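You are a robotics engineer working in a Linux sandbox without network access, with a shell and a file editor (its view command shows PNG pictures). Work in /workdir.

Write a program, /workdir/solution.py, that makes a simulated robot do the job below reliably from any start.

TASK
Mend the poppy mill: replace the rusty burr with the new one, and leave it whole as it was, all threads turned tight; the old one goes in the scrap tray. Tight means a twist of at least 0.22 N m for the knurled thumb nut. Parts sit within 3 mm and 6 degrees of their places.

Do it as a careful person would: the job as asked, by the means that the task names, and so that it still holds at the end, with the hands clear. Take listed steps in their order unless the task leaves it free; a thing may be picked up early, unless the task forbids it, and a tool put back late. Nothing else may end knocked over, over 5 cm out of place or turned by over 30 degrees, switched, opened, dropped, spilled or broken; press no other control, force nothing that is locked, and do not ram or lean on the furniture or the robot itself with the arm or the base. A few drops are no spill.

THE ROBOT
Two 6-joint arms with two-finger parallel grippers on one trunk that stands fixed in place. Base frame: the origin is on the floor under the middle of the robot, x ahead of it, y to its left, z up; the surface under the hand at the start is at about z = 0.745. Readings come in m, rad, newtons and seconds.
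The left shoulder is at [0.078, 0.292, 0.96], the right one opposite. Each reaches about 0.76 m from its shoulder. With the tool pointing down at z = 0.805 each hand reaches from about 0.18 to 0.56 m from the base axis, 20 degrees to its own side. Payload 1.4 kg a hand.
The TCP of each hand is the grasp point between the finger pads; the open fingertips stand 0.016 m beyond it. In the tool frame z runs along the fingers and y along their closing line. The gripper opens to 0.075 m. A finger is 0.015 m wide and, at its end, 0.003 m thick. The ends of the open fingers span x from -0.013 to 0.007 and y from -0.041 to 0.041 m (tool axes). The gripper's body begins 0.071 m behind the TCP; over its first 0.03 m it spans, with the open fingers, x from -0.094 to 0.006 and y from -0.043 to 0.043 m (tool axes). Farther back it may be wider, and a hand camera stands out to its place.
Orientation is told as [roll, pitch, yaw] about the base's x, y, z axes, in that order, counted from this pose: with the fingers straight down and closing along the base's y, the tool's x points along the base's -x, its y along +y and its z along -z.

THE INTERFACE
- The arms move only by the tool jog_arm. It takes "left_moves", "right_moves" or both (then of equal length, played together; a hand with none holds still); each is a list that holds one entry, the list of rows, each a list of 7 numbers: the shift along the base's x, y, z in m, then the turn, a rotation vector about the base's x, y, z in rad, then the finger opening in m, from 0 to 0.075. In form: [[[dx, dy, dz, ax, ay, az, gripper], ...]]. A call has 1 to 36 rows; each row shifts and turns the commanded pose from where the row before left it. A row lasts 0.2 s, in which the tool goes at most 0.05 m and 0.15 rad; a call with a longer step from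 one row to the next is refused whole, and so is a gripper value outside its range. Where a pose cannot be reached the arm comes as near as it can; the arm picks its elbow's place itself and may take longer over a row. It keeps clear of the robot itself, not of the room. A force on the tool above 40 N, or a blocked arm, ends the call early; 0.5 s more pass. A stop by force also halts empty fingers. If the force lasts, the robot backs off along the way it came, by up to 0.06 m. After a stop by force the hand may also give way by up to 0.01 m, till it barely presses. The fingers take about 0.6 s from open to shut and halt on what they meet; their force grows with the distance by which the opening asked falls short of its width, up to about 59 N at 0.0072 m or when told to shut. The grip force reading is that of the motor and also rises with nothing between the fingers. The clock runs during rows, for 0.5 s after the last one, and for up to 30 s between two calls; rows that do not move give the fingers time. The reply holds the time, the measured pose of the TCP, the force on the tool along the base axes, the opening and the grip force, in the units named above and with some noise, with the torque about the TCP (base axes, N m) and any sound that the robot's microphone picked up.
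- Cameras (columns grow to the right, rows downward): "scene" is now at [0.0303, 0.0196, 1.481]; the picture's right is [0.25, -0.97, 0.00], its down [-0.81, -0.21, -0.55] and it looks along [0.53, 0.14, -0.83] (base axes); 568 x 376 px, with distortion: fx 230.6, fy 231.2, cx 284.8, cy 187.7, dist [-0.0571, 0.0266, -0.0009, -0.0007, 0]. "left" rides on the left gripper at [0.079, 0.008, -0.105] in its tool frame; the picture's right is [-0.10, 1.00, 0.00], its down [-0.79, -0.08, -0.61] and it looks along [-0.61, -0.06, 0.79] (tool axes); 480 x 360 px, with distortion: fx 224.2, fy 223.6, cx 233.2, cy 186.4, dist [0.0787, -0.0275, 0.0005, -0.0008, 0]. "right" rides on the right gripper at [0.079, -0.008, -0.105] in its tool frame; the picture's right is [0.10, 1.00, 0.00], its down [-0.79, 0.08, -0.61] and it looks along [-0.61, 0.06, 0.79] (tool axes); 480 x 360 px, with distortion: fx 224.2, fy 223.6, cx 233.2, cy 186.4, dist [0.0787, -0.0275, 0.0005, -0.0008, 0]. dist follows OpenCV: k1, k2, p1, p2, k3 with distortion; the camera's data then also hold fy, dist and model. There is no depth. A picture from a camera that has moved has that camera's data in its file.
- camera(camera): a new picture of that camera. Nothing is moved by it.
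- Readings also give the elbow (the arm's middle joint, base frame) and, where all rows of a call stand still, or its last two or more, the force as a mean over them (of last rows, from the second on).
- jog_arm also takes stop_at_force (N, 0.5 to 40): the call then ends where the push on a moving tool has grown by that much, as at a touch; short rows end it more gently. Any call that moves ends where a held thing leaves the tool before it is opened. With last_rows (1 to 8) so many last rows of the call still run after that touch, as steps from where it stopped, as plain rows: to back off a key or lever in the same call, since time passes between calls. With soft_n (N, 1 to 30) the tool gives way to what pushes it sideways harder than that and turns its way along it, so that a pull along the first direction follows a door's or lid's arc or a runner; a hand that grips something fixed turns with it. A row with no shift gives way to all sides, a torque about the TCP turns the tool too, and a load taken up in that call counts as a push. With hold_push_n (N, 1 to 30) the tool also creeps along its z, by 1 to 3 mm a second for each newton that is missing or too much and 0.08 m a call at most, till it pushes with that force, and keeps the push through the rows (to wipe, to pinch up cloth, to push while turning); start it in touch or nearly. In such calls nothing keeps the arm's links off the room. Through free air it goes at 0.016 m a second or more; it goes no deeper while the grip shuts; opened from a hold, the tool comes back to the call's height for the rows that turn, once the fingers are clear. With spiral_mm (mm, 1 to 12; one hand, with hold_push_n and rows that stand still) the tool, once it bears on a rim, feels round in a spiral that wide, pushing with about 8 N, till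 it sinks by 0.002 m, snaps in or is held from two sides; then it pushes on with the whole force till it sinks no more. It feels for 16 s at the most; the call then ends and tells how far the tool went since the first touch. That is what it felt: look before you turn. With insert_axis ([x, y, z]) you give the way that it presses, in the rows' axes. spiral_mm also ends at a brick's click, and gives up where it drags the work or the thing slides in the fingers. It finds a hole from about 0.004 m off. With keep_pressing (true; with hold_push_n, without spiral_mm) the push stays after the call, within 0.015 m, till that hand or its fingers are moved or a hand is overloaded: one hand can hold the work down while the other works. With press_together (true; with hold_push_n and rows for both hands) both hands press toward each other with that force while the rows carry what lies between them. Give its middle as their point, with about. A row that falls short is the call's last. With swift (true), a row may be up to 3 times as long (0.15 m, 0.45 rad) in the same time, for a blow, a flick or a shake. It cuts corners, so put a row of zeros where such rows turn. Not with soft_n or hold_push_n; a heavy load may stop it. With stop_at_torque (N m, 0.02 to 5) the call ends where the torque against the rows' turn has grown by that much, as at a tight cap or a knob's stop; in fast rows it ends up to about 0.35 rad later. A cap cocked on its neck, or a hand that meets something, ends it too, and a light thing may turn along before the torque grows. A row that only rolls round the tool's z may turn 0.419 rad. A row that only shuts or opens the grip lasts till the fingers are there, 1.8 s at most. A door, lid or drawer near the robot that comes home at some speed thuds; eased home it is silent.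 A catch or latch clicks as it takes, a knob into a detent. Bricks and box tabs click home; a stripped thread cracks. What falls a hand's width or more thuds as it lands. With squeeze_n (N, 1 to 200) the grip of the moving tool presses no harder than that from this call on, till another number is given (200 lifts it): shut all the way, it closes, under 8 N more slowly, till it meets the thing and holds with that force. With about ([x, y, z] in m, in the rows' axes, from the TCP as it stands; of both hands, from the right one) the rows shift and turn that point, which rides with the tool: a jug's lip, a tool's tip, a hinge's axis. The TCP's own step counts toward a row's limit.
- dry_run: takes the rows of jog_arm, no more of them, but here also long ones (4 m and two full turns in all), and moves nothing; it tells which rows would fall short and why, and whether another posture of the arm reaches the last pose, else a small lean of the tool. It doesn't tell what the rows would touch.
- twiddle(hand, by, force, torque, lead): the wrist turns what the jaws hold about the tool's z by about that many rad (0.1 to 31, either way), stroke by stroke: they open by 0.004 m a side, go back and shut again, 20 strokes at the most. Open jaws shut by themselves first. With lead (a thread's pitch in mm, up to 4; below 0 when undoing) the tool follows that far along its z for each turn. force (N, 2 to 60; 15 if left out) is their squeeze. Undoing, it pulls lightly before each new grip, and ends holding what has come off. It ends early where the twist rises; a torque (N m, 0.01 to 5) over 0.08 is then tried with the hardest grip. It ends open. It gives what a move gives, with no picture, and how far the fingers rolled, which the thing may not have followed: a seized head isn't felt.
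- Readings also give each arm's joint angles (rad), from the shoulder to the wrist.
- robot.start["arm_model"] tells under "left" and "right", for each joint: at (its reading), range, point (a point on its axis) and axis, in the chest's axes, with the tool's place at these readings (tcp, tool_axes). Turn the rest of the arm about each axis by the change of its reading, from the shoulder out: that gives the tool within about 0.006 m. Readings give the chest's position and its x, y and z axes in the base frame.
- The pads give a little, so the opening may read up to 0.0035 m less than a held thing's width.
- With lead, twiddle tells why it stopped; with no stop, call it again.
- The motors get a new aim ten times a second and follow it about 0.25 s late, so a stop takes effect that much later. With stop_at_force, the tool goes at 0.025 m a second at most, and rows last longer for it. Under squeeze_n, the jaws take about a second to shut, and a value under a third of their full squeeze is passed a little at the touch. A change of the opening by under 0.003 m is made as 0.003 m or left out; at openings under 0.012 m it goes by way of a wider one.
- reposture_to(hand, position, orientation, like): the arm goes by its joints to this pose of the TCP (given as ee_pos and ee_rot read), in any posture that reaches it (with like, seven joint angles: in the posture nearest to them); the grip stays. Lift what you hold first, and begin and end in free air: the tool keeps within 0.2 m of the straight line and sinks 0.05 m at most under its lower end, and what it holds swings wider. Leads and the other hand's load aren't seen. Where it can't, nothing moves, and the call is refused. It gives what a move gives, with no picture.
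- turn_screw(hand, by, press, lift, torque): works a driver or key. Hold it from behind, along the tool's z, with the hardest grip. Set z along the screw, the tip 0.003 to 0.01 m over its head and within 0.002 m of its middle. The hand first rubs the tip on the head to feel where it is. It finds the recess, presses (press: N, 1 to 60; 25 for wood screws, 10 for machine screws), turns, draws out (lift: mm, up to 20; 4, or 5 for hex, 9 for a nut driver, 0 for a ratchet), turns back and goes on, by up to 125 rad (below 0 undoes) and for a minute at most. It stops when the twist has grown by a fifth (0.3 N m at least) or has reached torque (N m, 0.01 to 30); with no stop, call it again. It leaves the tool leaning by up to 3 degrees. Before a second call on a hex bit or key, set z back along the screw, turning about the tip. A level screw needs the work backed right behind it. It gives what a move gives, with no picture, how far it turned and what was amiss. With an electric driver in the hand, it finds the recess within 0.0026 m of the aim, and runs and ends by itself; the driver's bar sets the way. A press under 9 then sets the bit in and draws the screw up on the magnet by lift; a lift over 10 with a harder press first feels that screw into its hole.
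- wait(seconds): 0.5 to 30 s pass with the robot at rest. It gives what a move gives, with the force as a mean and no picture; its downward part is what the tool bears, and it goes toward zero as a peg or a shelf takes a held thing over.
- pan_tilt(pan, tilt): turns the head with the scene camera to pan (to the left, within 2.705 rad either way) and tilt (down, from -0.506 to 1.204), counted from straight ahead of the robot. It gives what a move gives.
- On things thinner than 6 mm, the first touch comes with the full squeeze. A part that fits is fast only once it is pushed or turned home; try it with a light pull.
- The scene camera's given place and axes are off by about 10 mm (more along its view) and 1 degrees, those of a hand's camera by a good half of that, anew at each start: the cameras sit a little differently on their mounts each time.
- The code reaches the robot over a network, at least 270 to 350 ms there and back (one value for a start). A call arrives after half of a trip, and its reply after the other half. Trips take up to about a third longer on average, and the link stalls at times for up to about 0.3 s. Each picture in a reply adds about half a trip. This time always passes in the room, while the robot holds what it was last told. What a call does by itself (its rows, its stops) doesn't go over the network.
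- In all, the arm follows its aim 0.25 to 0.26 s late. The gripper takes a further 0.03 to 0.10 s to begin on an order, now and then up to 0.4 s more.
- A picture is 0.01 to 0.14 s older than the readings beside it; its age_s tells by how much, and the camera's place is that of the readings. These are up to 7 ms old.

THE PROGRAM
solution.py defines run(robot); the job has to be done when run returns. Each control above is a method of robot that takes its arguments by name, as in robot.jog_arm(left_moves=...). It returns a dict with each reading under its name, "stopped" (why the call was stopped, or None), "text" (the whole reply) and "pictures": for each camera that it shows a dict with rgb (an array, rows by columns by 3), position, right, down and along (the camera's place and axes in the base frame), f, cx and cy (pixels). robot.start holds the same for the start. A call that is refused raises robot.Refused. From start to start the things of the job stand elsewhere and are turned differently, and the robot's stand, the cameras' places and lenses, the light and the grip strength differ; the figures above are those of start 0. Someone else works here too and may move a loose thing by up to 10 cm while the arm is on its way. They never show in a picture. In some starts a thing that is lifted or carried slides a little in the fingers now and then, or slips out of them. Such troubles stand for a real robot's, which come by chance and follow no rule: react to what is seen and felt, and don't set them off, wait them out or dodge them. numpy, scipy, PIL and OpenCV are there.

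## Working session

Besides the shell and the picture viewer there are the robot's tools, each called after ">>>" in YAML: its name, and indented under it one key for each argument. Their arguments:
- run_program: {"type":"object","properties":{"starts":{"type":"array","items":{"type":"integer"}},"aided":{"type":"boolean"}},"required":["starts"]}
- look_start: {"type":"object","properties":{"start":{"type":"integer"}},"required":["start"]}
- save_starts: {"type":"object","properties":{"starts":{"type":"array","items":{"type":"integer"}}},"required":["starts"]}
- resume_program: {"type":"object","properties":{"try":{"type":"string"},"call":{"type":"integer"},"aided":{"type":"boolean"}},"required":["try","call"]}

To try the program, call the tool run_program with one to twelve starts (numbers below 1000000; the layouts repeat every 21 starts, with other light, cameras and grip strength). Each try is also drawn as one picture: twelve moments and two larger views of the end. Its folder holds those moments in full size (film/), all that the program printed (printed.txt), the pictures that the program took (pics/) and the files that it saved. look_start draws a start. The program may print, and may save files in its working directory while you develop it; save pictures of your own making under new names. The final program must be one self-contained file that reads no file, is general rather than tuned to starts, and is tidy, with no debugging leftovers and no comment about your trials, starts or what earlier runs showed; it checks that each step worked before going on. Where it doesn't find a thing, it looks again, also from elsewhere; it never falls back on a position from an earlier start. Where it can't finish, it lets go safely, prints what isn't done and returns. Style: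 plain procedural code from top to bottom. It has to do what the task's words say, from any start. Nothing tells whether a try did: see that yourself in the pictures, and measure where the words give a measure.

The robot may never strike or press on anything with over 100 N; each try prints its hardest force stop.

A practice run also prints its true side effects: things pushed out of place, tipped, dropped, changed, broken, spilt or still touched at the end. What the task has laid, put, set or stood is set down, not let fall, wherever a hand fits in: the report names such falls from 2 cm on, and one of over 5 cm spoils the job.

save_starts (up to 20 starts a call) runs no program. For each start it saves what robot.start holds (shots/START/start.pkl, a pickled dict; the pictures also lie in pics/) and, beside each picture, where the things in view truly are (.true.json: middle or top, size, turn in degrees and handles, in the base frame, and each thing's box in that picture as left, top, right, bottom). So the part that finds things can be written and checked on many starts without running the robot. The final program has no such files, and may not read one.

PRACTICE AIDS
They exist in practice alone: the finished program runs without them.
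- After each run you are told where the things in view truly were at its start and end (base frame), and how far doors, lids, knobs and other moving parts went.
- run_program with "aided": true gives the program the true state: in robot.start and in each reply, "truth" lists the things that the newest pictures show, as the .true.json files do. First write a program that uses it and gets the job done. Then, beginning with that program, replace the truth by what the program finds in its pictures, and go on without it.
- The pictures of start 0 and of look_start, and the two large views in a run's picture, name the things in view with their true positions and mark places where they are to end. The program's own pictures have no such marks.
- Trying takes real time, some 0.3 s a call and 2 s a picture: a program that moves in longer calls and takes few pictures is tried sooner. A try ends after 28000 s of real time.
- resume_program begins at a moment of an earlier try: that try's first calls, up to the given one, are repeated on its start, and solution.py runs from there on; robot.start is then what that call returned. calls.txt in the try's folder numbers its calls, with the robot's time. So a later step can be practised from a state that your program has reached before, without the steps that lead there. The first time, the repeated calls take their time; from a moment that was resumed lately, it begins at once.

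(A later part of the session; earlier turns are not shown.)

```bash
cd /workdir && cat solution.py; cat replay.py; cat runs/024_start0/log.txt | cut -c1-220
```

```text
import sys
sys.path.insert(0,'/workdir')
import dev
def run(robot):
    dev.run(robot)
import sys,os,shutil,traceback,pickle,glob,dev,hooks
def replay(run,draw=None,out=None,data=None,own=False):
    folder=glob.glob(f'/workdir/runs/{run}*')[0]; sol=dev.load(open(folder+'/sol.py').read() if own else None); r=dev.Robot(None,dev.records(folder)); f=open(out or '/tmp/replay.txt','w')
    if draw: shutil.rmtree(draw,ignore_errors=True); os.makedirs(draw)
    hooks.install(sol,r,f,draw,data=data)
    try: sol.run(r)
    except dev.End as e: print(e,file=f)
    except Exception: traceback.print_exc(file=f)
    f.close(); return sol
if __name__=='__main__': replay(sys.argv[1],'/workdir/d',own=len(sys.argv)>2)
  0   0.0  > survey
  1   2.9    drive 9 push 0 p=[ 239.6 -471.2  219.8] yaw=-35 w=75.0 miss [-0.4 -1.2 -0.3] 
  2   5.5    drive 8 push 0 p=[237.3 470.9 219. ] yaw=34 w=75.0 miss [-2.7  0.9 -1. ] 
  2   5.5    > find_from_head 
  4   7.0      head mill 0.74 [456.6 155.2   0. ] [15.6 -9.8]
  4   7.0      head new burr 0.90 [545.5 357.2   6. ] [ 17.5 -11.8]
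  4   7.0      head scrap tray 0.81 [ 557.7 -104.7    0. ] [ 14.7 -16.7]
  4   7.0    > calibrate left 
  5  12.7      drive 8 push 0 p=[-105.8   48.1  228.7] yaw=-20 w=75.0 miss [ 3.3 -3.5 -1.3] 
  6  12.7      camera True share=0.96 n=90 d=[ 1.4 -5.2 -5.6][ 0.3 -0.   0.3] sd=0.12 [  77.6   11.7 -109.4]
  7  12.7      mill True share=0.83 n=190 d=[-6.7 11.8 -7.5][ 1.1 -0.5 -0.1] sd=0.09 sweep=0.83 | 
  8  16.4      drive 6 push 0 p=[-12.3 104.3 194.6] yaw=-75 w=75.0 miss [-2.5 -0.  -0.4] 
  9  16.4      mill True share=0.81 n=205 d=[-0.7  3.7 -3.8][ 1.1 -0.2  1. ] sd=0.14 sweep=0.83 | 
 10  19.2      drive 6 push 0 p=[ 26.9  12.5 195.7] yaw=-125 w=75.0 miss [-0.4 -1.   0.7] 
 11  19.2      mill True share=0.91 n=190 d=[-3.  -3.2 -1.5][-0.9 -0.5  1.3] sd=0.07 sweep=0.81 | 
 12  24.4      drive 17 push 0 p=[-99.6 -35.5 193.9] yaw=30 w=75.0 miss [-1.3  1.  -1. ] 
 13  24.4      mill True share=0.73 n=204 d=[ 0.1 -0.4  0.8][-0.4  0.  -0.5] sd=0.08 sweep=0.81 | 
 14  27.4      drive 7 push 0 p=[-16.   -3.  194.6] yaw=85 w=75.0 miss [-1.2  1.6 -0.4] 
 15  27.4      mill True share=0.87 n=192 d=[-2.1  1.1 -0.2][ 0.4  0.1 -0.1] sd=0.06 sweep=0.85 | 
 15  27.4    yaw 0.27638501470739196 hopper rel=[ 0.   0.  91.5] yaw=-80.8 tilt=[0. 0.] ERR=[ 0.   0.  -0.5] tyaw=-83.0 ttilt=0
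 15  27.4    yaw 0.23699961672250996 hopper rel=[ 0.   0.  91.5] yaw=-81.5 tilt=[0. 0.] ERR=[ 0.   0.  -0.5] tyaw=-83.0 ttilt=0
 15  27.4    yaw 0.4684037677200301 hopper rel=[ 0.   0.  91.5] yaw=-83.7 tilt=[0. 0.] ERR=[ 0.   0.  -0.5] tyaw=-83.0 ttilt=0
 15  27.4    yaw 0.3655760581480628 hopper rel=[ 0.   0.  91.5] yaw=-78.8 tilt=[0. 0.] ERR=[ 0.   0.  -0.5] tyaw=-83.0 ttilt=0
 15  27.4    yaw 0.5044720603518509 hopper rel=[ 0.   0.  91.5] yaw=-82.1 tilt=[0. 0.] ERR=[ 0.   0.  -0.5] tyaw=-83.0 ttilt=0
 15  27.4  > pull_off cap
 16  30.8    drive 3 push 0 p=[ -1.1  -0.1 174.7] yaw=75 w=40.0 miss [-1.1 -0.1  0.2] 
 17  30.8    mill True share=0.88 n=164 d=[-0.9  0.7 -0.7][ 0.1  0.  -0.1] sd=0.06 sweep=0.86 | 
 18  33.0    drive 3 push 0 p=[ -0.1  -1.2 153.3] yaw=75 w=40.0 miss [-0.1 -1.2 -0.2] 
 19  34.0    nudge miss [ 0.2 -0.9  0. ]
 20  35.5    fingers 0.0 p=[ -0.5  -0.9 153.6] yaw=75 w=16.8
 21  37.4      !! None heard: pop
 21  37.4    drive 4 push -12 p=[  3.3 -10.6 195.9] yaw=75 w=16.8 miss [ 3.5 -9.6 34.3] part=[  4.1 -10.4 185.3]
 22  39.0    drive 3 push 0 p=[ -1.8  -0.7 172. ] yaw=74 w=16.8 miss [-1.6  0.3  0.5] part=[ -1.6   0.3 161.5]
 23  39.0    held True share=0.58 n=12 d=[ 1.7  1.3 -0.1][ 1.1 -0.3  0. ] sd=1.27 hold [-6.2 -1.3  9. ] lean -21.2
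 23  39.0    mill True share=0.90 n=126 d=[-3.1 -1.6 -0.3][0.4 0.1 0.2] sd=0.09 sweep=0.87 | cap rel=[  2.3   4.3 169.6] yaw=-0.7 tilt=[-0.4 -1. ] ERR=[1.3 3.3 0.6] tyaw=-83.0 ttilt=0
 23  39.0  > park cap [344. 196.   0.]
 23  39.0    > set_down left [340. 200.   0.] 1.315
 24  42.8      drive 10 push 0 p=[-120.9   42.9   20.6] yaw=75 w=16.8 miss [-2.5  0.2 -2.1] part=[-119.1   45.     9.9]
 25  44.4      drive 3 push 2.5 p=[-119.7   42.5   10.4] yaw=75 w=16.8 miss [-1.2 -0.1  0.7] part=[-117.8   44.7   -0.3]
 26  46.0      fingers 0.04 p=[-127.7   43.4   12.4] yaw=75 w=39.5
 27  47.5      drive 2 push 0 p=[-123.3   43.5   49.8] yaw=75 w=39.8 miss [4.4 0.1 2.4] 
 27  47.5      > find_on_table left cap 0.001
 28  47.5        table True share=0.97 n=34 d=[0.1 0.3 0.9][-0.2 -0.3  0. ] sd=0.60 sweep=0.84 cap rel=[-120.3   41.5    8.6] yaw=0.2 tilt=[0. 0.] ERR=[2.7 1.5 0.6] tyaw=-83.0 ttilt=0
 28  47.5  > unscrew 5.900
 29  54.6    drive 27 push 0 p=[  0.    1.8 155.8] yaw=-125 w=61.7 miss [ 0.   1.8 -2.2] 
 30  54.6    mill True share=0.91 n=201 d=[ 0.4 -0.6 -0.4][-0.2 -0.   0.2] sd=0.06 sweep=0.72 | 
 31  56.6    drive 2 push 0 p=[  0.2  -0.8 139. ] yaw=-125 w=61.7 miss [ 0.2 -0.8  1.5] 
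 32  57.7    fingers 0.062 p=[  0.2  -1.5 139.4] yaw=-125 w=61.7
 33  58.9    drive 1 push 0 p=[  0.8  -0.7 139. ] yaw=-125 w=61.7 miss [ 0.8 -0.7  1.5] 
 34  60.5    fingers 0.0 p=[ -0.2  -0.  138.2] yaw=-125 w=34.0
 35  65.4    drive 19 push 0 p=[ -0.5   1.9 138.9] yaw=85 w=33.5 miss [-0.5  1.9  0.7] 
 36  66.9    fingers 0.062 p=[ -1.    1.6 138. ] yaw=85 w=62.5
 37  70.8    drive 14 push 0 p=[ -1.1   0.5 135.8] yaw=-125 w=62.5 miss [-1.1  0.5 -2.4] 
 38  72.1    drive 1 push 0 p=[ -0.7   1.2 135.1] yaw=-125 w=62.5 miss [-0.7  1.2 -3.1] 
 42  76.3    nudge miss [-0.6  0.8 -0.7]
 43  78.0    fingers 0.0 p=[ -0.4   0.3 137.3] yaw=-125 w=34.0
 44  82.9    drive 19 push 0 p=[ -0.4   0.1 138.4] yaw=85 w=33.8 miss [-0.4  0.1 -0.6] 
 45  84.5    fingers 0.062 p=[ -0.8  -0.2 137.9] yaw=85 w=61.7
 46  88.3    drive 14 push 0 p=[ -1.3   0.9 135.6] yaw=-125 w=61.7 miss [-1.3  0.9 -3.3] 
 47  89.6    drive 1 push 0 p=[ -0.9   1.  136.8] yaw=-125 w=61.7 miss [-0.9  1.  -2.1] 
 52  94.8    nudge miss [-0.6  0.9  0.3]
 53  96.3    fingers 0.0 p=[ -0.2   0.3 138.9] yaw=-125 w=34.3
 54 101.2    drive 19 push 0 p=[ -0.3   0.8 140. ] yaw=85 w=34.3 miss [-0.3  0.8  0.3] 
 55 102.8    fingers 0.062 p=[ -1.5   0.3 138.7] yaw=85 w=62.2
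 56 106.6    drive 14 push 0 p=[ -1.7   0.3 136. ] yaw=-125 w=62.2 miss [-1.6  0.3 -3.7] 
 57 107.9    drive 1 push 0 p=[ -0.4   2.4 136. ] yaw=-125 w=62.2 miss [-0.4  2.4 -3.7] 
 58 109.1    drive 1 push 0 p=[ -0.9   0.2 136.8] yaw=-125 w=62.2 miss [-0.9  0.2 -2.9] 
 61 112.3    nudge miss [0.  0.2 0.6]
 62 113.9    fingers 0.0 p=[  0.5   0.6 139.8] yaw=-125 w=34.8
 63 118.8    drive 19 push 0 p=[ -0.5  -0.  140.7] yaw=85 w=34.8 miss [-0.5 -0.   0.3] 
 64 120.3    fingers 0.062 p=[ -0.9  -0.3 140.3] yaw=85 w=61.7
 65 124.2    drive 14 push 0 p=[ -0.8   0.2 137.4] yaw=-125 w=61.7 miss [-0.8  0.2 -3.1] 
 66 125.4    drive 1 push 0 p=[ -0.    2.  137.1] yaw=-125 w=61.7 miss [-0.   2.  -3.4] 
 69 128.5    nudge miss [-0.3 -0.  -0.7]
 70 130.1    fingers 0.0 p=[ -0.4  -0.4 139.2] yaw=-125 w=35.0
 71 135.0    drive 19 push 0 p=[ -0.3   1.1 140.3] yaw=84 w=35.0 miss [-0.3  1.1 -0.8] 
 72 136.5    fingers 0.062 p=[ -0.5   0.9 140. ] yaw=85 w=62.0
 73 140.4    drive 14 push 0 p=[ -1.4  -0.1 137.7] yaw=-125 w=62.0 miss [-1.4 -0.1 -3.5] 
 74 141.7    drive 1 push 0 p=[ -0.6   2.  138.2] yaw=-125 w=62.0 miss [-0.6  2.  -2.9] 
 77 144.8    nudge miss [-1.1 -0.8 -0.4]
 78 146.3    fingers 0.0 p=[ -1.   -1.4 140.3] yaw=-125 w=34.8
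 79 151.2    drive 19 push 0 p=[ -0.2   1.4 141.2] yaw=85 w=34.5 miss [-0.2  1.4 -0.6] 
 80 152.2    fingers 0.062 p=[ -0.1   1.4 140.8] yaw=85 w=61.5
 81 156.1    drive 14 push 0 p=[ -0.6   0.7 139.1] yaw=-125 w=61.5 miss [-0.6  0.7 -2.7] 
 82 157.4    drive 1 push 0 p=[ -0.7   1.2 139.3] yaw=-125 w=61.5 miss [-0.7  1.2 -2.6] 
 86 161.6    nudge miss [-0.1  1.7 -0.9]
 87 163.1    fingers 0.0 p=[  0.3   1.1 140.8] yaw=-125 w=34.0
 88 168.0    drive 19 push 0 p=[ -0.6  -0.7 142. ] yaw=85 w=33.8 miss [-0.6 -0.7 -0.6] 
 89 169.5    fingers 0.062 p=[ -0.9  -0.6 141.6] yaw=85 w=61.7
 90 173.4    drive 14 push 0 p=[ -0.9   0.9 139.1] yaw=-125 w=61.7 miss [-0.9  0.9 -3.5] 
 91 174.7    drive 1 push 0 p=[ -0.6   1.  139.8] yaw=-125 w=61.7 miss [-0.6  1.  -2.8] 
 95 178.9    nudge miss [0.  0.6 0.4]
 96 180.4    fingers 0.0 p=[  0.4   0.2 142.8] yaw=-125 w=34.0
 97 185.3    drive 19 push 0 p=[ -0.5  -0.6 143.5] yaw=85 w=33.8 miss [-0.5 -0.6  0.2] 
 98 186.8    fingers 0.062 p=[ -0.6  -0.6 143.1] yaw=85 w=61.7
 99 190.7    drive 14 push 0 p=[ -1.3   0.2 140.1] yaw=-125 w=61.7 miss [-1.3  0.2 -3.3] 
100 191.9    drive 1 push 0 p=[ -0.6   0.8 140.1] yaw=-125 w=61.7 miss [-0.6  0.8 -3.3] 
104 196.1    nudge miss [-0.1  0.3 -0.2]
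105 197.6    fingers 0.0 p=[ -0.   -0.1 143. ] yaw=-125 w=34.5
106 202.5    drive 19 push 0 p=[ -0.5   0.2 143.9] yaw=85 w=34.5 miss [-0.5  0.2 -0.1] 
107 204.1    fingers 0.062 p=[ -0.8  -0.  142.9] yaw=85 w=62.5
108 208.0    drive 14 push 0 p=[ -0.5  -0.  140.3] yaw=-125 w=62.5 miss [-0.5 -0.  -3.7] 
109 209.2    drive 1 push 0 p=[  0.8   1.4 142.7] yaw=-125 w=62.5 miss [ 0.8  1.4 -1.4] 
114 214.3    nudge miss [ 0.4 -0.6  0.1]
115 215.9    fingers 0.0 p=[ -0.2  -0.4 144.1] yaw=-125 w=34.8
116 220.8    drive 19 push 0 p=[ -0.6   0.2 145. ] yaw=85 w=34.8 miss [-0.6  0.2  0.3] 
117 222.3    fingers 0.062 p=[ -1.4   0.3 143.9] yaw=85 w=61.7
118 226.2    drive 14 push 0 p=[ -0.8  -0.6 141.3] yaw=-125 w=61.7 miss [-0.8 -0.6 -3.2] 
119 227.4    drive 1 push 0 p=[ -0.1   1.3 141.6] yaw=-125 w=61.7 miss [-0.1  1.3 -2.9] 
123 231.6    nudge miss [ 0.1 -0.6 -0.3]
124 233.1    fingers 0.0 p=[ -0.3  -0.5 143.8] yaw=-125 w=35.0
125 238.0    drive 19 push 0 p=[ -0.3   0.2 144.4] yaw=85 w=35.0 miss [-0.3  0.2 -0.8] 
126 239.5    fingers 0.057 p=[ -0.6  -0.1 144.1] yaw=85 w=57.0
126 239.5  > pull_off nut
127 241.8    drive 6 push 0 p=[  0.   -0.1 175.3] yaw=75 w=57.0 miss [ 0.  -0.1  0.8] 
128 241.8    mill True share=0.88 n=163 d=[-0.2  0.3 -0.1][ 0.  -0.1 -0.2] sd=0.06 sweep=0.79 | 
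129 244.1    drive 3 push 0 p=[  0.9  -1.4 147. ] yaw=75 w=57.0 miss [ 0.9 -1.4  1.5] 
132 247.2    nudge miss [0.4 0.1 1. ]
133 248.8    fingers 0.0 p=[ -0.4   0.5 146.5] yaw=75 w=34.3
134 250.7    drive 4 push -4 p=[ -0.7  -0.5 155.1] yaw=75 w=34.3 miss [-0.7 -0.8  0.7] part=[ -0.8  -0.9 143.7]
135 252.1    drive 2 push 0 p=[ -0.9   0.6 166.4] yaw=75 w=34.3 miss [-1.   0.3 -6. ] part=[ -1.2   0.3 155. ]
136 252.1    held True share=0.68 n=44 d=[-0.1 -0.5  2.2][ 1.4 -0.4 -0. ] sd=0.91 hold [-2.4 -0.   9. ] lean -21.1
136 252.1    mill True share=1.00 n=81 d=[-1.3 -0.1  1.1][0.3 0.  0. ] sd=0.12 sweep=0.85 | nut rel=[  0.1   0.5 163.1] yaw=0.0 tilt=[ 0.3 -1. ] ERR=[0.1 0.5 2.1] tyaw=67.0 ttilt=1
136 252.1  > park nut [344. 196.   0.]
136 252.1    > set_down left [360. 260.   0.] 1.525
137 255.9      drive 10 push 0 p=[-101.7  105.4   19.4] yaw=87 w=34.3 miss [-5.2 -0.4 -1.9] part=[-101.8  104.4   10.1]
138 257.5      drive 3 push 2.5 p=[-98.3 105.4   9.1] yaw=87 w=34.3 miss [-1.7 -0.4  0.9] part=[-98.3 104.4  -0.1]
139 258.6      fingers 0.057 p=[-103.7  104.9   10.5] yaw=87 w=57.3
140 260.0      drive 2 push 0 p=[-102.5  105.3   43.9] yaw=87 w=57.3 miss [ 1.2  0.4 -0. ] 
140 260.0      > find_on_table left nut 0.001
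141 260.0        table True share=1.00 n=60 d=[-0.6  0.4  2. ][ 0.5 -0.3 -0. ] sd=0.61 sweep=0.66 nut rel=[-98.9 103.2   8.9] yaw=12.4 tilt=[0. 0.] ERR=[2.1 1.2 1.9] tyaw=79.0 ttilt=0
141 260.0  > pull_off collar
142 263.5    drive 9 push 0 p=[  0.1  -2.4 157.6] yaw=75 w=46.2 miss [ 0.1 -2.4  2.1] 
143 263.5    mill True share=0.90 n=164 d=[-0.9 -1.9  0. ][-0.   0.3 -0.1] sd=0.07 sweep=0.84 | 
144 266.0    drive 4 push 0 p=[  0.2   0.3 128. ] yaw=75 w=46.2 miss [0.2 0.3 2.5] 
147 269.1    nudge miss [-0.8 -0.2 -0.2]
148 270.6    fingers 0.0 p=[ -0.8  -0.3 125.4] yaw=75 w=28.8
149 271.7    fingers 0.046 p=[ -0.6  -1.6 128.9] yaw=75 w=46.2
150 273.6    drive 4 push 0 p=[ -0.   -1.5 155.4] yaw=75 w=46.2 miss [-0.  -1.5 -0.1] 
151 273.6    mill True share=0.83 n=162 d=[0.1 0.2 0.1][-0.  -0.  -0.1] sd=0.06 sweep=0.82 | 
152 275.8    drive 3 push 0 p=[  0.9   0.3 126.5] yaw=75 w=46.2 miss [0.9 0.3 1. ] 
152 275.8    nudge miss [0.9 0.3 1. ]
153 277.3    fingers 0.0 p=[ -0.5   0.4 127.5] yaw=75 w=21.3
154 279.2    drive 4 push -4 p=[ -0.6   0.1 138.3] yaw=75 w=21.3 miss [-0.7 -0.2  2.8] part=[ -0.8  -0.3 126.8]
155 281.0    drive 4 push 0 p=[ -2.6  -0.2 169.5] yaw=75 w=21.3 miss [-2.7 -0.4 -3. ] part=[ -2.9  -0.4 158. ]
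156 281.0    held True share=0.88 n=33 d=[0.4 1.4 0.5][ 0.9 -0.2 -0. ] sd=0.78 hold [-4.9 -0.   9.8] lean -21.4
156 281.0    mill True share=0.96 n=104 d=[-0.2 -0.8  0.2][ 0.3  0.2 -0. ] sd=0.11 sweep=0.86 | collar rel=[ -1.5   1.2 164.3] yaw=0.0 tilt=[ 0.5 -0.4] ERR=[-1.5  1.2  0.3] tyaw=-84.0 ttilt=2
156 281.0  > park collar [344. 196.   0.]
156 281.0    > set_down left [280. 220.   0.] 1.309
157 284.9      drive 11 push 0 p=[-180.1   63.5   23.3] yaw=75 w=21.3 miss [-3.2 -0.3  0.4] part=[-179.9   64.4   12.4]
158 286.6      drive 3 push 2.5 p=[-178.5   62.7    9.8] yaw=75 w=21.3 miss [-1.7 -1.1 -0.2] part=[-178.3   63.6   -1.2]
159 288.1      fingers 0.046 p=[-188.    65.    11.6] yaw=75 w=46.0
160 289.6      drive 2 push 0 p=[-186.5   66.3   43.7] yaw=75 w=46.2 miss [ 1.5  1.3 -0.5] 
160 289.6      > find_on_table left collar 0.001
161 289.6        table True share=0.81 n=53 d=[-0.6  0.1  1.6][ 0.5 -0.4 -0. ] sd=0.63 sweep=0.99 collar rel=[-177.7   63.7    6.4] yaw=-0.4 tilt=[0. 0.] ERR=[0.3 1.7 0.4] tyaw=-84.0 ttilt=0
161 289.6  > pull_off hopper
162 295.9    drive 23 push 0 p=[ -0.8   0.3 127.4] yaw=-82 w=75.0 miss [-0.8  0.3 -1.6] 
163 295.9    mill True share=0.83 n=208 d=[-0.4 -0.6 -1. ][-0.2  0.1 -0.2] sd=0.07 sweep=0.76 | 
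164 298.1    drive 3 push 0 p=[  1.1  -0.7 100.5] yaw=-82 w=75.0 miss [ 1.1 -0.7  1.5] 
168 302.2    nudge miss [ 0.3 -0.9  0.6]
169 303.8    fingers 0.0 p=[  0.5  -1.1 100.1] yaw=-82 w=54.5
170 305.5    drive 3 push -4 p=[ -0.6  -0.1 106.3] yaw=-82 w=54.5 miss [-0.7  1.  -1.8] part=[-0.9  1.2 74.2]
171 308.3    drive 9 push 0 p=[ -0.6  -0.6 177.6] yaw=-82 w=54.5 miss [ -0.8   0.6 -15.5] part=[ -1.7   1.  145.6]
171 308.3    EXC Trouble('the hopper does not come off')
Traceback (most recent call last):
  File "/workdir/dev.py", line 70, in run
    try: (main or (lambda sol,r:sol.run(r)))(sol,r)
         ~~~~~~~~~~~~~~~~~~~~~~~~~~~~~~~~~~~^^^^^^^
  File "/workdir/dev.py", line 70, in <lambda>
    try: (main or (lambda sol,r:sol.run(r)))(sol,r)
                                ~~~~~~~^^^
  File "/tmp/sol_3353.py", line 1355, in run
    take_apart()
    ~~~~~~~~~~^^
  File "/tmp/sol_3353.py", line 1116, in take_apart
    if pull_off(part):
       ~~~~~~~~^^^^^^
  File "/workdir/hooks.py", line 27, in g
    try: out=fn(*a,**k)
             ~~^^^^^^^^
  File "/tmp/sol_3353.py", line 1037, in pull_off
    raise Trouble(f"the {part.name} does not come off")
sol.Trouble: the hopper does not come off
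```

```bash
cd /workdir && tail -32 runs/024_start2/log.txt | cut -c1-260; tail -25 runs/024_start12/log.txt | cut -c1-220
```

```text
 95 213.7      drive 12 push 0 p=[-77.2 189.   17.7] yaw=106 w=22.1 miss [ 1.4  4.  -3. ] part=[-76.9 188.9   9. ]
 96 215.3      drive 3 push 2.5 p=[-74.3 190.3   8.6] yaw=107 w=22.1 miss [4.3 5.3 0.8] part=[-74.  190.3  -0.2]
 97 216.9      fingers 0.046 p=[-64.8 193.7  10.1] yaw=107 w=46.0
 98 218.4      drive 2 push 0 p=[-59.4 198.5  41.6] yaw=107 w=46.0 miss [ 5.4  4.8 -0.9] 
 98 218.4      > find_on_table left collar 0.001
 99 218.4        table True share=0.89 n=46 d=[0.  0.4 0.3][0.6 0.2 0. ] sd=0.61 sweep=1.00 collar rel=[-73.9 190.6   6.1] yaw=39.0 tilt=[0. 0.] ERR=[-3.9  3.6  0.1] tyaw=-46.0 ttilt=0
 99 218.4  > pull_off hopper
100 220.2      !! stopped in row 2 (left hand): the arm was blocked (arm near the robot's body); the commanded pose is now the measured one stops so far: 1 | stopped in row 2 (left hand): the arm was blocked (arm near the robot's body); the commanded pose is n
100 220.2    drive 26 push 0 p=[-59.6 198.4  45.4] yaw=107 w=75.0 miss [-59.6 198.4 -83.6] 
100 220.2    EXC Trouble('the left arm was stopped on its way')
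Traceback (most recent call last):
  File "/workdir/dev.py", line 70, in run
    try: (main or (lambda sol,r:sol.run(r)))(sol,r)
         ~~~~~~~~~~~~~~~~~~~~~~~~~~~~~~~~~~~^^^^^^^
  File "/workdir/dev.py", line 70, in <lambda>
    try: (main or (lambda sol,r:sol.run(r)))(sol,r)
                                ~~~~~~~^^^
  File "/tmp/sol_3340.py", line 1355, in run
    take_apart()
    ~~~~~~~~~~^^
  File "/tmp/sol_3340.py", line 1116, in take_apart
    if pull_off(part):
       ~~~~~~~~^^^^^^
  File "/workdir/hooks.py", line 27, in g
    try: out=fn(*a,**k)
             ~~^^^^^^^^
  File "/tmp/sol_3340.py", line 1014, in pull_off
    travel(arm, world.foot.p + min(part.p[2] + part.grip + 0.03, AXLE_TOP + 0.012 + part.grip) * UP, R)
    ~~~~~~^^^^^^^^^^^^^^^^^^^^^^^^^^^^^^^^^^^^^^^^^^^^^^^^^^^^^^^^^^^^^^^^^^^^^^^^^^^^^^^^^^^^^^^^^^^^^
  File "/tmp/sol_3340.py", line 376, in travel
    raise Trouble(f"the {arm.name} arm was stopped on its way")
sol.Trouble: the left arm was stopped on its way
152 294.8    drive 1 push 0 p=[  0.9   0.1 103.3] yaw=-53 w=75.0 miss [0.9 0.1 4.3] 
156 298.9    nudge miss [-0.6 -0.  -1.1]
157 300.5    fingers 0.0 p=[ 0.1  0.6 98.3] yaw=-54 w=54.8
158 302.2    drive 3 push -4 p=[ -0.1  -0.4 101.6] yaw=-54 w=54.8 miss [ 0.2 -0.7 -4.7] part=[ 0.1 -0.8 71.3]
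159 305.1    drive 9 push 0 p=[ -0.8   1.3 179.1] yaw=-54 w=54.8 miss [ -0.5   1.  -12.2] part=[ -1.1   1.3 148.8]
159 305.1    EXC Trouble('the hopper does not come off')
Traceback (most recent call last):
  File "/workdir/dev.py", line 70, in run
    try: (main or (lambda sol,r:sol.run(r)))(sol,r)
         ~~~~~~~~~~~~~~~~~~~~~~~~~~~~~~~~~~~^^^^^^^
  File "/workdir/dev.py", line 70, in <lambda>
    try: (main or (lambda sol,r:sol.run(r)))(sol,r)
                                ~~~~~~~^^^
  File "/tmp/sol_3356.py", line 1355, in run
    take_apart()
    ~~~~~~~~~~^^
  File "/tmp/sol_3356.py", line 1116, in take_apart
    if pull_off(part):
       ~~~~~~~~^^^^^^
  File "/workdir/hooks.py", line 27, in g
    try: out=fn(*a,**k)
             ~~^^^^^^^^
  File "/tmp/sol_3356.py", line 1037, in pull_off
    raise Trouble(f"the {part.name} does not come off")
sol.Trouble: the hopper does not come off
```

```bash
cd /workdir && nproc && cat > /tmp/a.py <<'E'
import sys; sys.path.insert(0,'/workdir')
import dev,hooks,numpy as np,glob
np.set_printoptions(precision=1,suppress=True,linewidth=220)
def go(run,calls):
    folder=f'/workdir/runs/{run}'; sol=dev.load(open(folder+'/sol.py').read()); r=dev.Robot(None,dev.records(folder)); r.log=lambda *a:None
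    send=sol.send
    def s(arm,commands,**k):
        q0=arm.q; out=send(arm,commands,**k)
        if r.n in calls: print(r.n,'q',np.degrees(arm.q),'dq',(arm.q-q0)*1000,'cmd-q',(arm.command-arm.q)*1000,'bias',arm.bias*1000,'fr',arm.friction*1000,'F',r.last['left_wrist_force'],'p',arm.p*1000)
        return out
    sol.send=s
    try: sol.run(r)
    except BaseException as e: print(repr(e))
    print('mill',sol.world.foot.p)
go('024_start0',[24,25,26,27,137,138,139,157,158,159,160,169,170,171])
go('024_start2',range(94,101))
E
python /tmp/a.py; python - <<'E'
import sys; sys.path.insert(0,'/workdir')
import dev
r=dev.records('/workdir/runs/024_start2'); print(r[100][2]['text']); print(r[100][1]['left_moves'][0][:4])
E
```

```text
2
24 q [ -0.9  28.1 131.3  25.7  71.   74.7] dq [-116.7  -63.8  856.4 -734.3   -9.3 -107. ] cmd-q [ -6.6  12.3   9.2  -8.3 -13.8  -5.6] bias [-0.5  0.5 -2.3 -0.3 -0.9 -2.5] fr [ 6.6 19.1 14.4  9.3 12.4  8.1] F [1.0, -1.4, 1.9] p [335.6 198.1  20.6]
25 q [ -0.8  30.2 131.3  23.4  71.1  74.8] dq [  2.3  36.8   0.6 -40.4   1.4   2.1] cmd-q [ -2.2  24.8   1.7 -27.6  22.4   9. ] bias [-0.3 -1.7 -3.2  0.1 -0.9 -1. ] fr [ 6.5 17.6 13.9  9.  12.4  7.1] F [-2.5, -0.1, 6.7] p [336.9 197.7  10.4]
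26 q [ -0.9  30.  131.4  25.5  71.3  74.6] dq [-2.1 -3.4  1.3 37.3  3.1 -4.1] cmd-q [  1.8   1.7  -4.6 -37.2  -3.9   3.1] bias [-0.3 -1.7 -3.2  0.1 -0.9 -1. ] fr [ 6.5 17.6 13.9  9.  12.4  7.1] F [1.2, 2.2, 2.2] p [328.9 198.6  12.4]
27 q [ -0.9  22.8 129.8  33.4  71.3  74.6] dq [  -0.2 -125.7  -28.7  137.8   -0.2    0.4] cmd-q [ -0.1 -11.8 -10.1  10.7  -0.7  -1.3] bias [-0.3 -1.7 -3.2  0.1 -0.9 -1. ] fr [ 6.5 17.6 13.9  9.  12.4  7.1] F [1.1, 0.2, -2.1] p [333.3 198.7  49.8]
137 q [-14.4  29.  129.2  27.3  71.5  73.3] dq [-348.9  -58.3  814.5 -697.8    0.5 -143.3] cmd-q [ -6.8  16.1   2.4  -8.7 -18.9  -7.2] bias [-1.9 -0.1  1.4 -0.8 -3.3 -3.3] fr [ 5.5 15.7 14.2 10.3 10.7  8.7] F [0.3, -0.3, 2.3] p [354.9 260.7  19.4]
138 q [-14.3  31.3 129.   24.9  71.4  73.4] dq [  1.6  39.3  -4.3 -41.9  -3.    2.4] cmd-q [ -2.7  28.3 -14.1 -24.9   9.2   8.3] bias [-1.7  0.1 -1.6 -0.1 -3.3 -1.9] fr [ 5.4 15.8 12.2  9.8 10.7  7.7] F [-4.9, -0.5, 4.4] p [358.3 260.6   9.1]
139 q [-14.4  31.3 128.9  26.5  71.5  73.2] dq [-1.6 -0.7 -1.7 28.8  2.4 -3.6] cmd-q [ -0.1   0.7   0.1 -28.9  -5.8   1.8] bias [-1.7  0.1 -1.6 -0.1 -3.3 -1.9] fr [ 5.4 15.8 12.2  9.8 10.7  7.7] F [-0.1, 0.2, 2.0] p [352.8 260.1  10.5]
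157 q [ -7.   20.6 144.1  23.   71.4  68.2] dq [-220.2 -207.1 1081.4 -783.4   13.5 -236.5] cmd-q [ -2.8  21.6   5.4 -13.6  12.5  -7. ] bias [-2.6  1.3  1.5 -1.4 -3.3 -2. ] fr [ 4.8 17.  13.5 11.7 10.7  7.6] F [0.9, -0.1, 2.6] p [276.5 218.7  23.3]
158 q [ -6.6  24.  144.1  19.3  71.5  68.3] dq [  6.6  60.6   0.5 -64.1   1.5   1.7] cmd-q [  0.7  23.9  -3.4 -25.1  35.2  -0.2] bias [-1.2  2.3 -1.4 -1.6 -3.3 -1.2] fr [ 4.  17.7 11.6 11.8 10.7  7.1] F [-2.0, 0.9, 7.5] p [278.1 217.9   9.8]
159 q [ -7.1  23.9 144.1  22.   72.2  67.9] dq [-8.7 -2.1 -0.1 46.  12.1 -6.9] cmd-q [  7.5   4.3  -1.3 -47.6 -15.5   5.7] bias [-1.2  2.3 -1.4 -1.6 -3.3 -1.2] fr [ 4.  17.7 11.6 11.8 10.7  7.1] F [-0.8, 2.8, 5.5] p [268.6 220.2  11.6]
160 q [ -7.4  16.2 142.8  30.7  72.3  67.8] dq [  -4.7 -135.2  -23.   153.1    1.6   -0.9] cmd-q [  3.4 -16.5 -11.6  14.3  -4.9  -0.3] bias [-1.2  2.3 -1.4 -1.6 -3.3 -1.2] fr [ 4.  17.7 11.6 11.8 10.7  7.1] F [0.7, 0.4, -3.1] p [270.1 221.5  43.7]
169 q [ 26.3  37.3  84.   56.4  91.8 -54.6] dq [ 0.1 -0.5 -1.4  1.1 -0.6  0.2] cmd-q [-1.3  0.8  1.9 -2.3 -2.8 -3.2] bias [-1.2  0.3  0.5 -1.2 -3.4 -3. ] fr [ 4.  16.8 12.3 13.2 10.7  8.2] F [0.1, -0.3, -0.8] p [457.  154.1 100.1]
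170 q [ 26.2  37.1  82.9  58.2  91.8 -54.7] dq [ -1.1  -2.9 -19.7  32.    0.1  -0.6] cmd-q [ -0.3 -40.6 -22.5  19.7  10.7  -2.6] bias [-1.2  0.3  0.5 -1.2 -3.4 -3. ] fr [ 4.  16.8 12.3 13.2 10.7  8.2] F [-1.0, 1.0, -5.6] p [456.  155.1 106.3]
171 q [ 26.2  36.2  68.   75.4  91.6 -54.8] dq [  -0.2  -15.4 -259.4  300.4   -2.9   -1.9] cmd-q [ -0.1 -48.7 -24.9  24.   -1.9  -0.7] bias [-1.2  0.3  0.5 -1.2 -3.4 -3. ] fr [ 4.  16.8 12.3 13.2 10.7  8.2] F [2.1, -0.8, -6.5] p [456.  154.6 177.6]
Trouble('the hopper does not come off')
mill [0.5 0.2 0. ]
95 q [-40.   16.2 153.2  19.   71.3  64.1] dq [-957.6  119.6  689.  -709.2   18.3 -298.9] cmd-q [ 4.5 -4.8  9.6 22.1  6.3  3.2] bias [ 0.  -8.3 -2.6  7.2 -4.   1.3] fr [ 6.  15.6 11.5  9.1 12.5 10. ] F [1.0, 0.1, 2.1] p [261.2 344.2  17.7]
96 q [-39.8  18.7 153.5  15.3  71.2  64.6] dq [  2.9  44.6   5.9 -64.4  -2.5   8.5] cmd-q [14.5 17.4 12.9  2.6 19.7 15.8] bias [  3.  -11.3  -2.4  10.2  -4.    4.3] fr [ 4.  13.6 11.6  7.1 12.5  8. ] F [-1.4, 3.2, 14.3] p [264.1 345.5   8.6]
97 q [-39.9  18.8 153.   13.9  69.7  64.9] dq [ -0.6   1.7  -9.  -24.2 -25.2   6.4] cmd-q [  3.6 -13.1   6.6  34.3  21.2  -2.1] bias [  3.  -11.3  -2.4  10.2  -4.    4.3] fr [ 4.  13.6 11.6  7.1 12.5  8. ] F [0.9, 0.2, 2.6] p [273.6 348.9  10.1]
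98 q [-40.    9.8 151.3  22.9  69.5  65. ] dq [  -3.1 -157.9  -30.   156.5   -3.5    0.9] cmd-q [  6.1 -27.1 -11.7  46.4  -0.6   3.4] bias [  3.  -11.3  -2.4  10.2  -4.    4.3] fr [ 4.  13.6 11.6  7.1 12.5  8. ] F [0.4, -0.8, -1.8] p [279.  353.7  41.6]
100 q [-39.9   9.1 150.7  24.6  69.6  64.9] dq [  1.7 -12.1 -10.4  29.4   2.5  -0.3] cmd-q [0. 0. 0. 0. 0. 0.] bias [  3.  -12.   -1.7  13.2  -4.    4.3] fr [ 4.  14.1 11.2  9.1 12.5  8. ] F [0.8, 0.8, 1.8] p [278.8 353.6  45.4]
Trouble('the left arm was stopped on its way')
mill [0.3 0.2 0. ]
time_s: 220.2
left_ee_pos: [0.2498, 0.3345, 0.7976]
left_ee_rot: [-0.084, 0.354, 1.829]
left_wrist_force: [0.8, 0.8, 1.8]
left_ft_torque: [-0.04, 0.04, 0.01]
left_width: 0.075
left_grasp_force: 0.1
left_joint angles: [-0.696, 0.159, 0.0, 2.63, 0.429, 1.215, 1.134]
left_elbow: [0.107, 0.34, 1.221]
right_ee_pos: [0.2365, -0.4678, 0.9782]
right_ee_rot: [0.002, -0.126, -0.604]
right_wrist_force: [0.4, -0.9, 0.4]
right_ft_torque: [-0.01, 0.0, 0.02]
right_width: 0.075
right_grasp_force: 0.1
right_joint angles: [-0.747, -0.058, 0.0, 1.873, 1.201, 1.55, -0.143]
right_elbow: [0.064, -0.3031, 1.2238]
left joints allow a turn about the tool's z of: [3.491, 0.0]
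chest position: [0.0001, -0.0002, 0.9599]
chest axes: [[1.0, 0.0, 0.0], [0.0, 1.0, 0.0], [0.0, 0.0, 1.0]]
head pan, tilt: [0.099, 0.949]
stops so far: 1
stopped in row 2 (left hand): the arm was blocked (arm near the robot's body); the commanded pose is now the measured one
[[-0.0103674, -0.0087148, 0.0290692, -0.0455605, 0.0489051, 0.0042601, 0.075], [-0.0033662, -0.0028107, 0.0509383, -0.0117086, 0.0140228, 1e-07, 0.075], [0.0050717, 0.0042347, 0.0480387, 0.0226957, -0.0271815, 1e-07, 0.075], [0.0076681, 0.0070231, 0.0233059, 0.0374168, -0.0429648, -0.0095779, 0.075]]
```

```bash
cd /workdir && sed -i "s/^go('024_start0'.*/go('024_start0',list(range(143,156))+[19,20,21,22])/; s/^go('024_start2'.*//" /tmp/a.py && python /tmp/a.py | cut -c1-260 | sed 's/bias.*fr \[[^]]*\]//' ; grep -n "fingers" runs/024_start12/log.txt | cut -c1-100 | sed -n '1,3p;24,40p'; grep -B1 "fingers 0.04\|fingers 0.057" runs/024_start{2,12}/log.txt | cut -c1-150
```

```text
19 q [ 5.7 32.8 84.9 63.9 71.4 81.4] dq [-0.4 -0.1 -1.4  1.   1.1 -0.2] cmd-q [-0.1  0.6 -1.  -1.3 13.4 -2.3]  F [-1.4, 0.2, 0.8] p [456.7 154.3 153.5]
20 q [ 5.7 32.8 85.  64.  71.4 81.3] dq [ 0.2 -0.2  0.4  2.3  0.  -1.4] cmd-q [-0.6  0.6 -2.7 -2.6 -0.9 -1.1]  F [-1.7, 0.2, -0.3] p [456.  154.3 153.6]
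21 q [ 5.5 29.  82.5 66.6 67.2 81.3] dq [ -3.5 -65.2 -42.6  44.1 -73.1  -0.7] cmd-q [  2.9 -16.5 -26.7  18.7 -50.7  -1.8]  F [-1.1, -0.6, -0.9] p [459.8 144.6 195.9]
22 q [ 5.8 31.7 82.2 67.8 71.6 80.9] dq [ 4.8 46.8 -4.9 22.1 76.7 -7. ] cmd-q [  4.9  23.8 -20.1   6.3   7.7  -7.3]  F [-7.0, 0.1, -1.6] p [454.7 154.5 172. ]
144 q [ 5.7 33.8 89.4 57.8 71.1 81.9] dq [  -5.9   24.7   86.8 -117.7    0.3   -0.9] cmd-q [ -5.5  27.6   4.1  -4.7  -0.9 -11.9]  F [0.0, -1.0, 2.0] p [456.7 155.5 128. ]
145 q [ 5.8 33.9 89.4 57.9 71.1 81.9] dq [ 1.6  1.7 -0.2  1.8  0.3 -0.3] cmd-q [-4.2 17.8 -0.9 -1.1 -3.7 -1.8]  F [-3.8, -0.4, 1.1] p [456.  155.  127.5]
146 q [ 5.8 34.3 89.4 57.9 71.1 81.9] dq [ 0.6  6.7 -0.2  0.1 -0.7  0.2] cmd-q [-3.2 14.8 -0.9 -9.8 -2.6 -2.2]  F [-6.8, 1.3, -0.7] p [455.4 154.8 125.1]
147 q [ 5.8 34.2 89.4 57.8 71.1 81.9] dq [-0.3 -0.4 -0.6 -0.5  0.9  0.1] cmd-q [ -2.3   2.1  -0.4 -13.3   6.   -2.2]  F [-4.1, 0.4, -0.5] p [455.8 155.  125.3]
148 q [ 5.8 34.2 89.4 57.9 71.1 81.9] dq [-0.4  0.1 -0.1  0.5 -1.3 -0.3] cmd-q [-2.2  1.5 -0.9  0.2 -2.  -1.7]  F [-2.7, 0.6, 0.9] p [455.7 154.9 125.4]
149 q [ 5.7 34.  89.2 58.1 70.3 81.8] dq [ -1.9  -3.7  -2.8   4.9 -13.6  -1.3] cmd-q [-0.7  5.4  1.8 -4.2 10.3 -0.7]  F [-1.1, -0.1, -0.6] p [455.9 153.6 128.9]
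150 q [ 5.9 33.  84.4 64.5 70.8 81.8] dq [  3.5 -18.3 -83.4 111.1   9.7   0.9] cmd-q [  1.   13.5  15.4 -13.5  14.5  -3.5]  F [-0.1, 0.6, 1.8] p [456.5 153.7 155.4]
152 q [ 5.6 34.7 88.5 58.6 71.  81.7] dq [  -4.9   29.5   70.4 -100.5    3.6   -1. ] cmd-q [ -4.4  17.6  17.1 -14.7  12.4  -3.5]  F [-0.2, -0.6, 1.9] p [457.4 155.5 126.5]
153 q [ 5.6 34.6 88.5 59.  70.9 81.7] dq [-0.4 -1.8  0.   6.9 -1.5 -0.1] cmd-q [-2.2  3.1  1.5 -8.3 -1.8 -1.9]  F [-1.5, -1.0, -0.2] p [456.1 155.6 127.5]
154 q [ 5.4 34.1 87.  61.3 70.3 81.6] dq [ -2.7  -8.9 -26.1  40.3  -9.5  -1.6] cmd-q [  0.1 -36.7 -11.4   1.3 -35.8  -0.6]  F [-0.5, 0.0, -3.7] p [456.  155.3 138.3]
155 q [ 5.6 32.4 82.1 68.2 70.7 81.6] dq [  3.5 -28.2 -84.3 121.5   6.2   0.1] cmd-q [  1.4 -25.2 -12.3   0.8   9.8  -0.5]  F [-0.3, -0.4, -3.1] p [454.  155.  169.5]
Trouble('the hopper does not come off')
mill [0.5 0.2 0. ]
30: 23  39.6    fingers 0.0 p=[  0.8  -0.5 152.9] yaw=73 w=16.4
40: 29  50.7      fingers 0.04 p=[-100.6   84.    11.1] yaw=54 w=40.2
48: 35  62.1    fingers 0.062 p=[  0.4   0.5 139.9] yaw=-101 w=62.4
92: 78 156.8    fingers 0.0 p=[  0.6  -1.2 140.9] yaw=-102 w=33.5
94: 80 161.3    fingers 0.062 p=[  3.4   3.6 143.2] yaw=19 w=62.4
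98: 83 166.7    fingers 0.0 p=[  0.1  -1.6 141.9] yaw=-101 w=34.7
100: 85 171.2    fingers 0.062 p=[  5.4   5.1 142.9] yaw=19 w=62.5
104: 89 177.7    fingers 0.0 p=[ -0.2  -0.5 143.6] yaw=-101 w=34.9
106: 91 182.5    fingers 0.062 p=[  2.7   4.1 144. ] yaw=19 w=61.9
110: 94 188.0    fingers 0.0 p=[  0.6  -0.  142.2] yaw=-101 w=34.6
112: 96 192.8    fingers 0.062 p=[  2.7   3.7 142.7] yaw=19 w=62.2
114: 98 197.0    fingers 0.0 p=[  0.3  -0.3 144.1] yaw=-101 w=34.1
116:100 201.9    fingers 0.062 p=[  2.    3.8 144.7] yaw=19 w=62.5
118:102 206.2    fingers 0.0 p=[  0.7   1.4 143.9] yaw=-101 w=35.0
120:104 211.1    fingers 0.062 p=[  1.8   3.8 144. ] yaw=19 w=61.9
124:107 216.6    fingers 0.0 p=[  0.6   0.1 145.2] yaw=-101 w=34.6
126:109 221.7    fingers 0.062 p=[  3.4   4.1 145.4] yaw=20 w=61.6
128:111 226.1    fingers 0.0 p=[  0.2  -0.4 144.4] yaw=-101 w=34.6
130:113 230.4    fingers 0.057 p=[  2.4   4.9 145.1] yaw=19 w=56.5
138:123 244.4    fingers 0.0 p=[  0.6   0.9 146.2] yaw=73 w=34.9
runs/024_start2/log.txt- 24  43.9      drive 3 push 2.5 p=[-79.8 105.5  10. ] yaw=84 w=16.6 miss [-1.3  0.4 -1. ] part=[-79.8 105.3  -2. ]
runs/024_start2/log.txt: 25  45.4      fingers 0.04 p=[-79.4 105.8  10.2] yaw=84 w=39.8
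--
runs/024_start2/log.txt- 74 180.3    drive 19 push 0 p=[  0.1   1.1 144.6] yaw=78 w=34.5 miss [ 0.1  1.1 -0.6] 
runs/024_start2/log.txt: 75 181.8    fingers 0.057 p=[  0.3   0.7 144.2] yaw=78 w=57.4
--
runs/024_start2/log.txt- 84 196.3      drive 3 push 2.5 p=[-17.8 146.3   8.6] yaw=95 w=33.8 miss [0.8 0.7 2.2] part=[-17.7 145.6   1.2]
runs/024_start2/log.txt: 85 197.4      fingers 0.057 p=[-26.  145.1  10.2] yaw=95 w=56.4
--
runs/024_start2/log.txt- 96 215.3      drive 3 push 2.5 p=[-74.3 190.3   8.6] yaw=107 w=22.1 miss [4.3 5.3 0.8] part=[-74.  190.3  -0.2]
runs/024_start2/log.txt: 97 216.9      fingers 0.046 p=[-64.8 193.7  10.1] yaw=107 w=46.0
--
runs/024_start12/log.txt- 28  49.1      drive 2 push 2.5 p=[-93.7  79.9   9.8] yaw=54 w=16.4 miss [-1.1 -0.1  0.8] part=[-91.5  82.3  -0.2]
runs/024_start12/log.txt: 29  50.7      fingers 0.04 p=[-100.6   84.    11.1] yaw=54 w=40.2
--
runs/024_start12/log.txt-112 229.4    drive 11 push 0 p=[  3.    4.  145.1] yaw=19 w=33.5 miss [3.  4.  0.2] 
runs/024_start12/log.txt:113 230.4    fingers 0.057 p=[  2.4   4.9 145.1] yaw=19 w=56.5
--
runs/024_start12/log.txt-128 253.2      drive 3 push 2.5 p=[-149.7   45.3   12.1] yaw=48 w=34.9 miss [-0.6  1.6  4.1] part=[-150.9   43.9    3.1]
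runs/024_start12/log.txt:129 254.3      fingers 0.057 p=[-154.    48.3   12.2] yaw=48 w=56.8
--
runs/024_start12/log.txt-144 281.1      drive 2 push 2.5 p=[-90.1 144.1   9.8] yaw=62 w=21.4 miss [-0.4 -0.3  2.2] part=[-90.7 142.1   1.2]
runs/024_start12/log.txt:145 282.6      fingers 0.046 p=[-98.3 146.2  11.2] yaw=62 w=46.2
```

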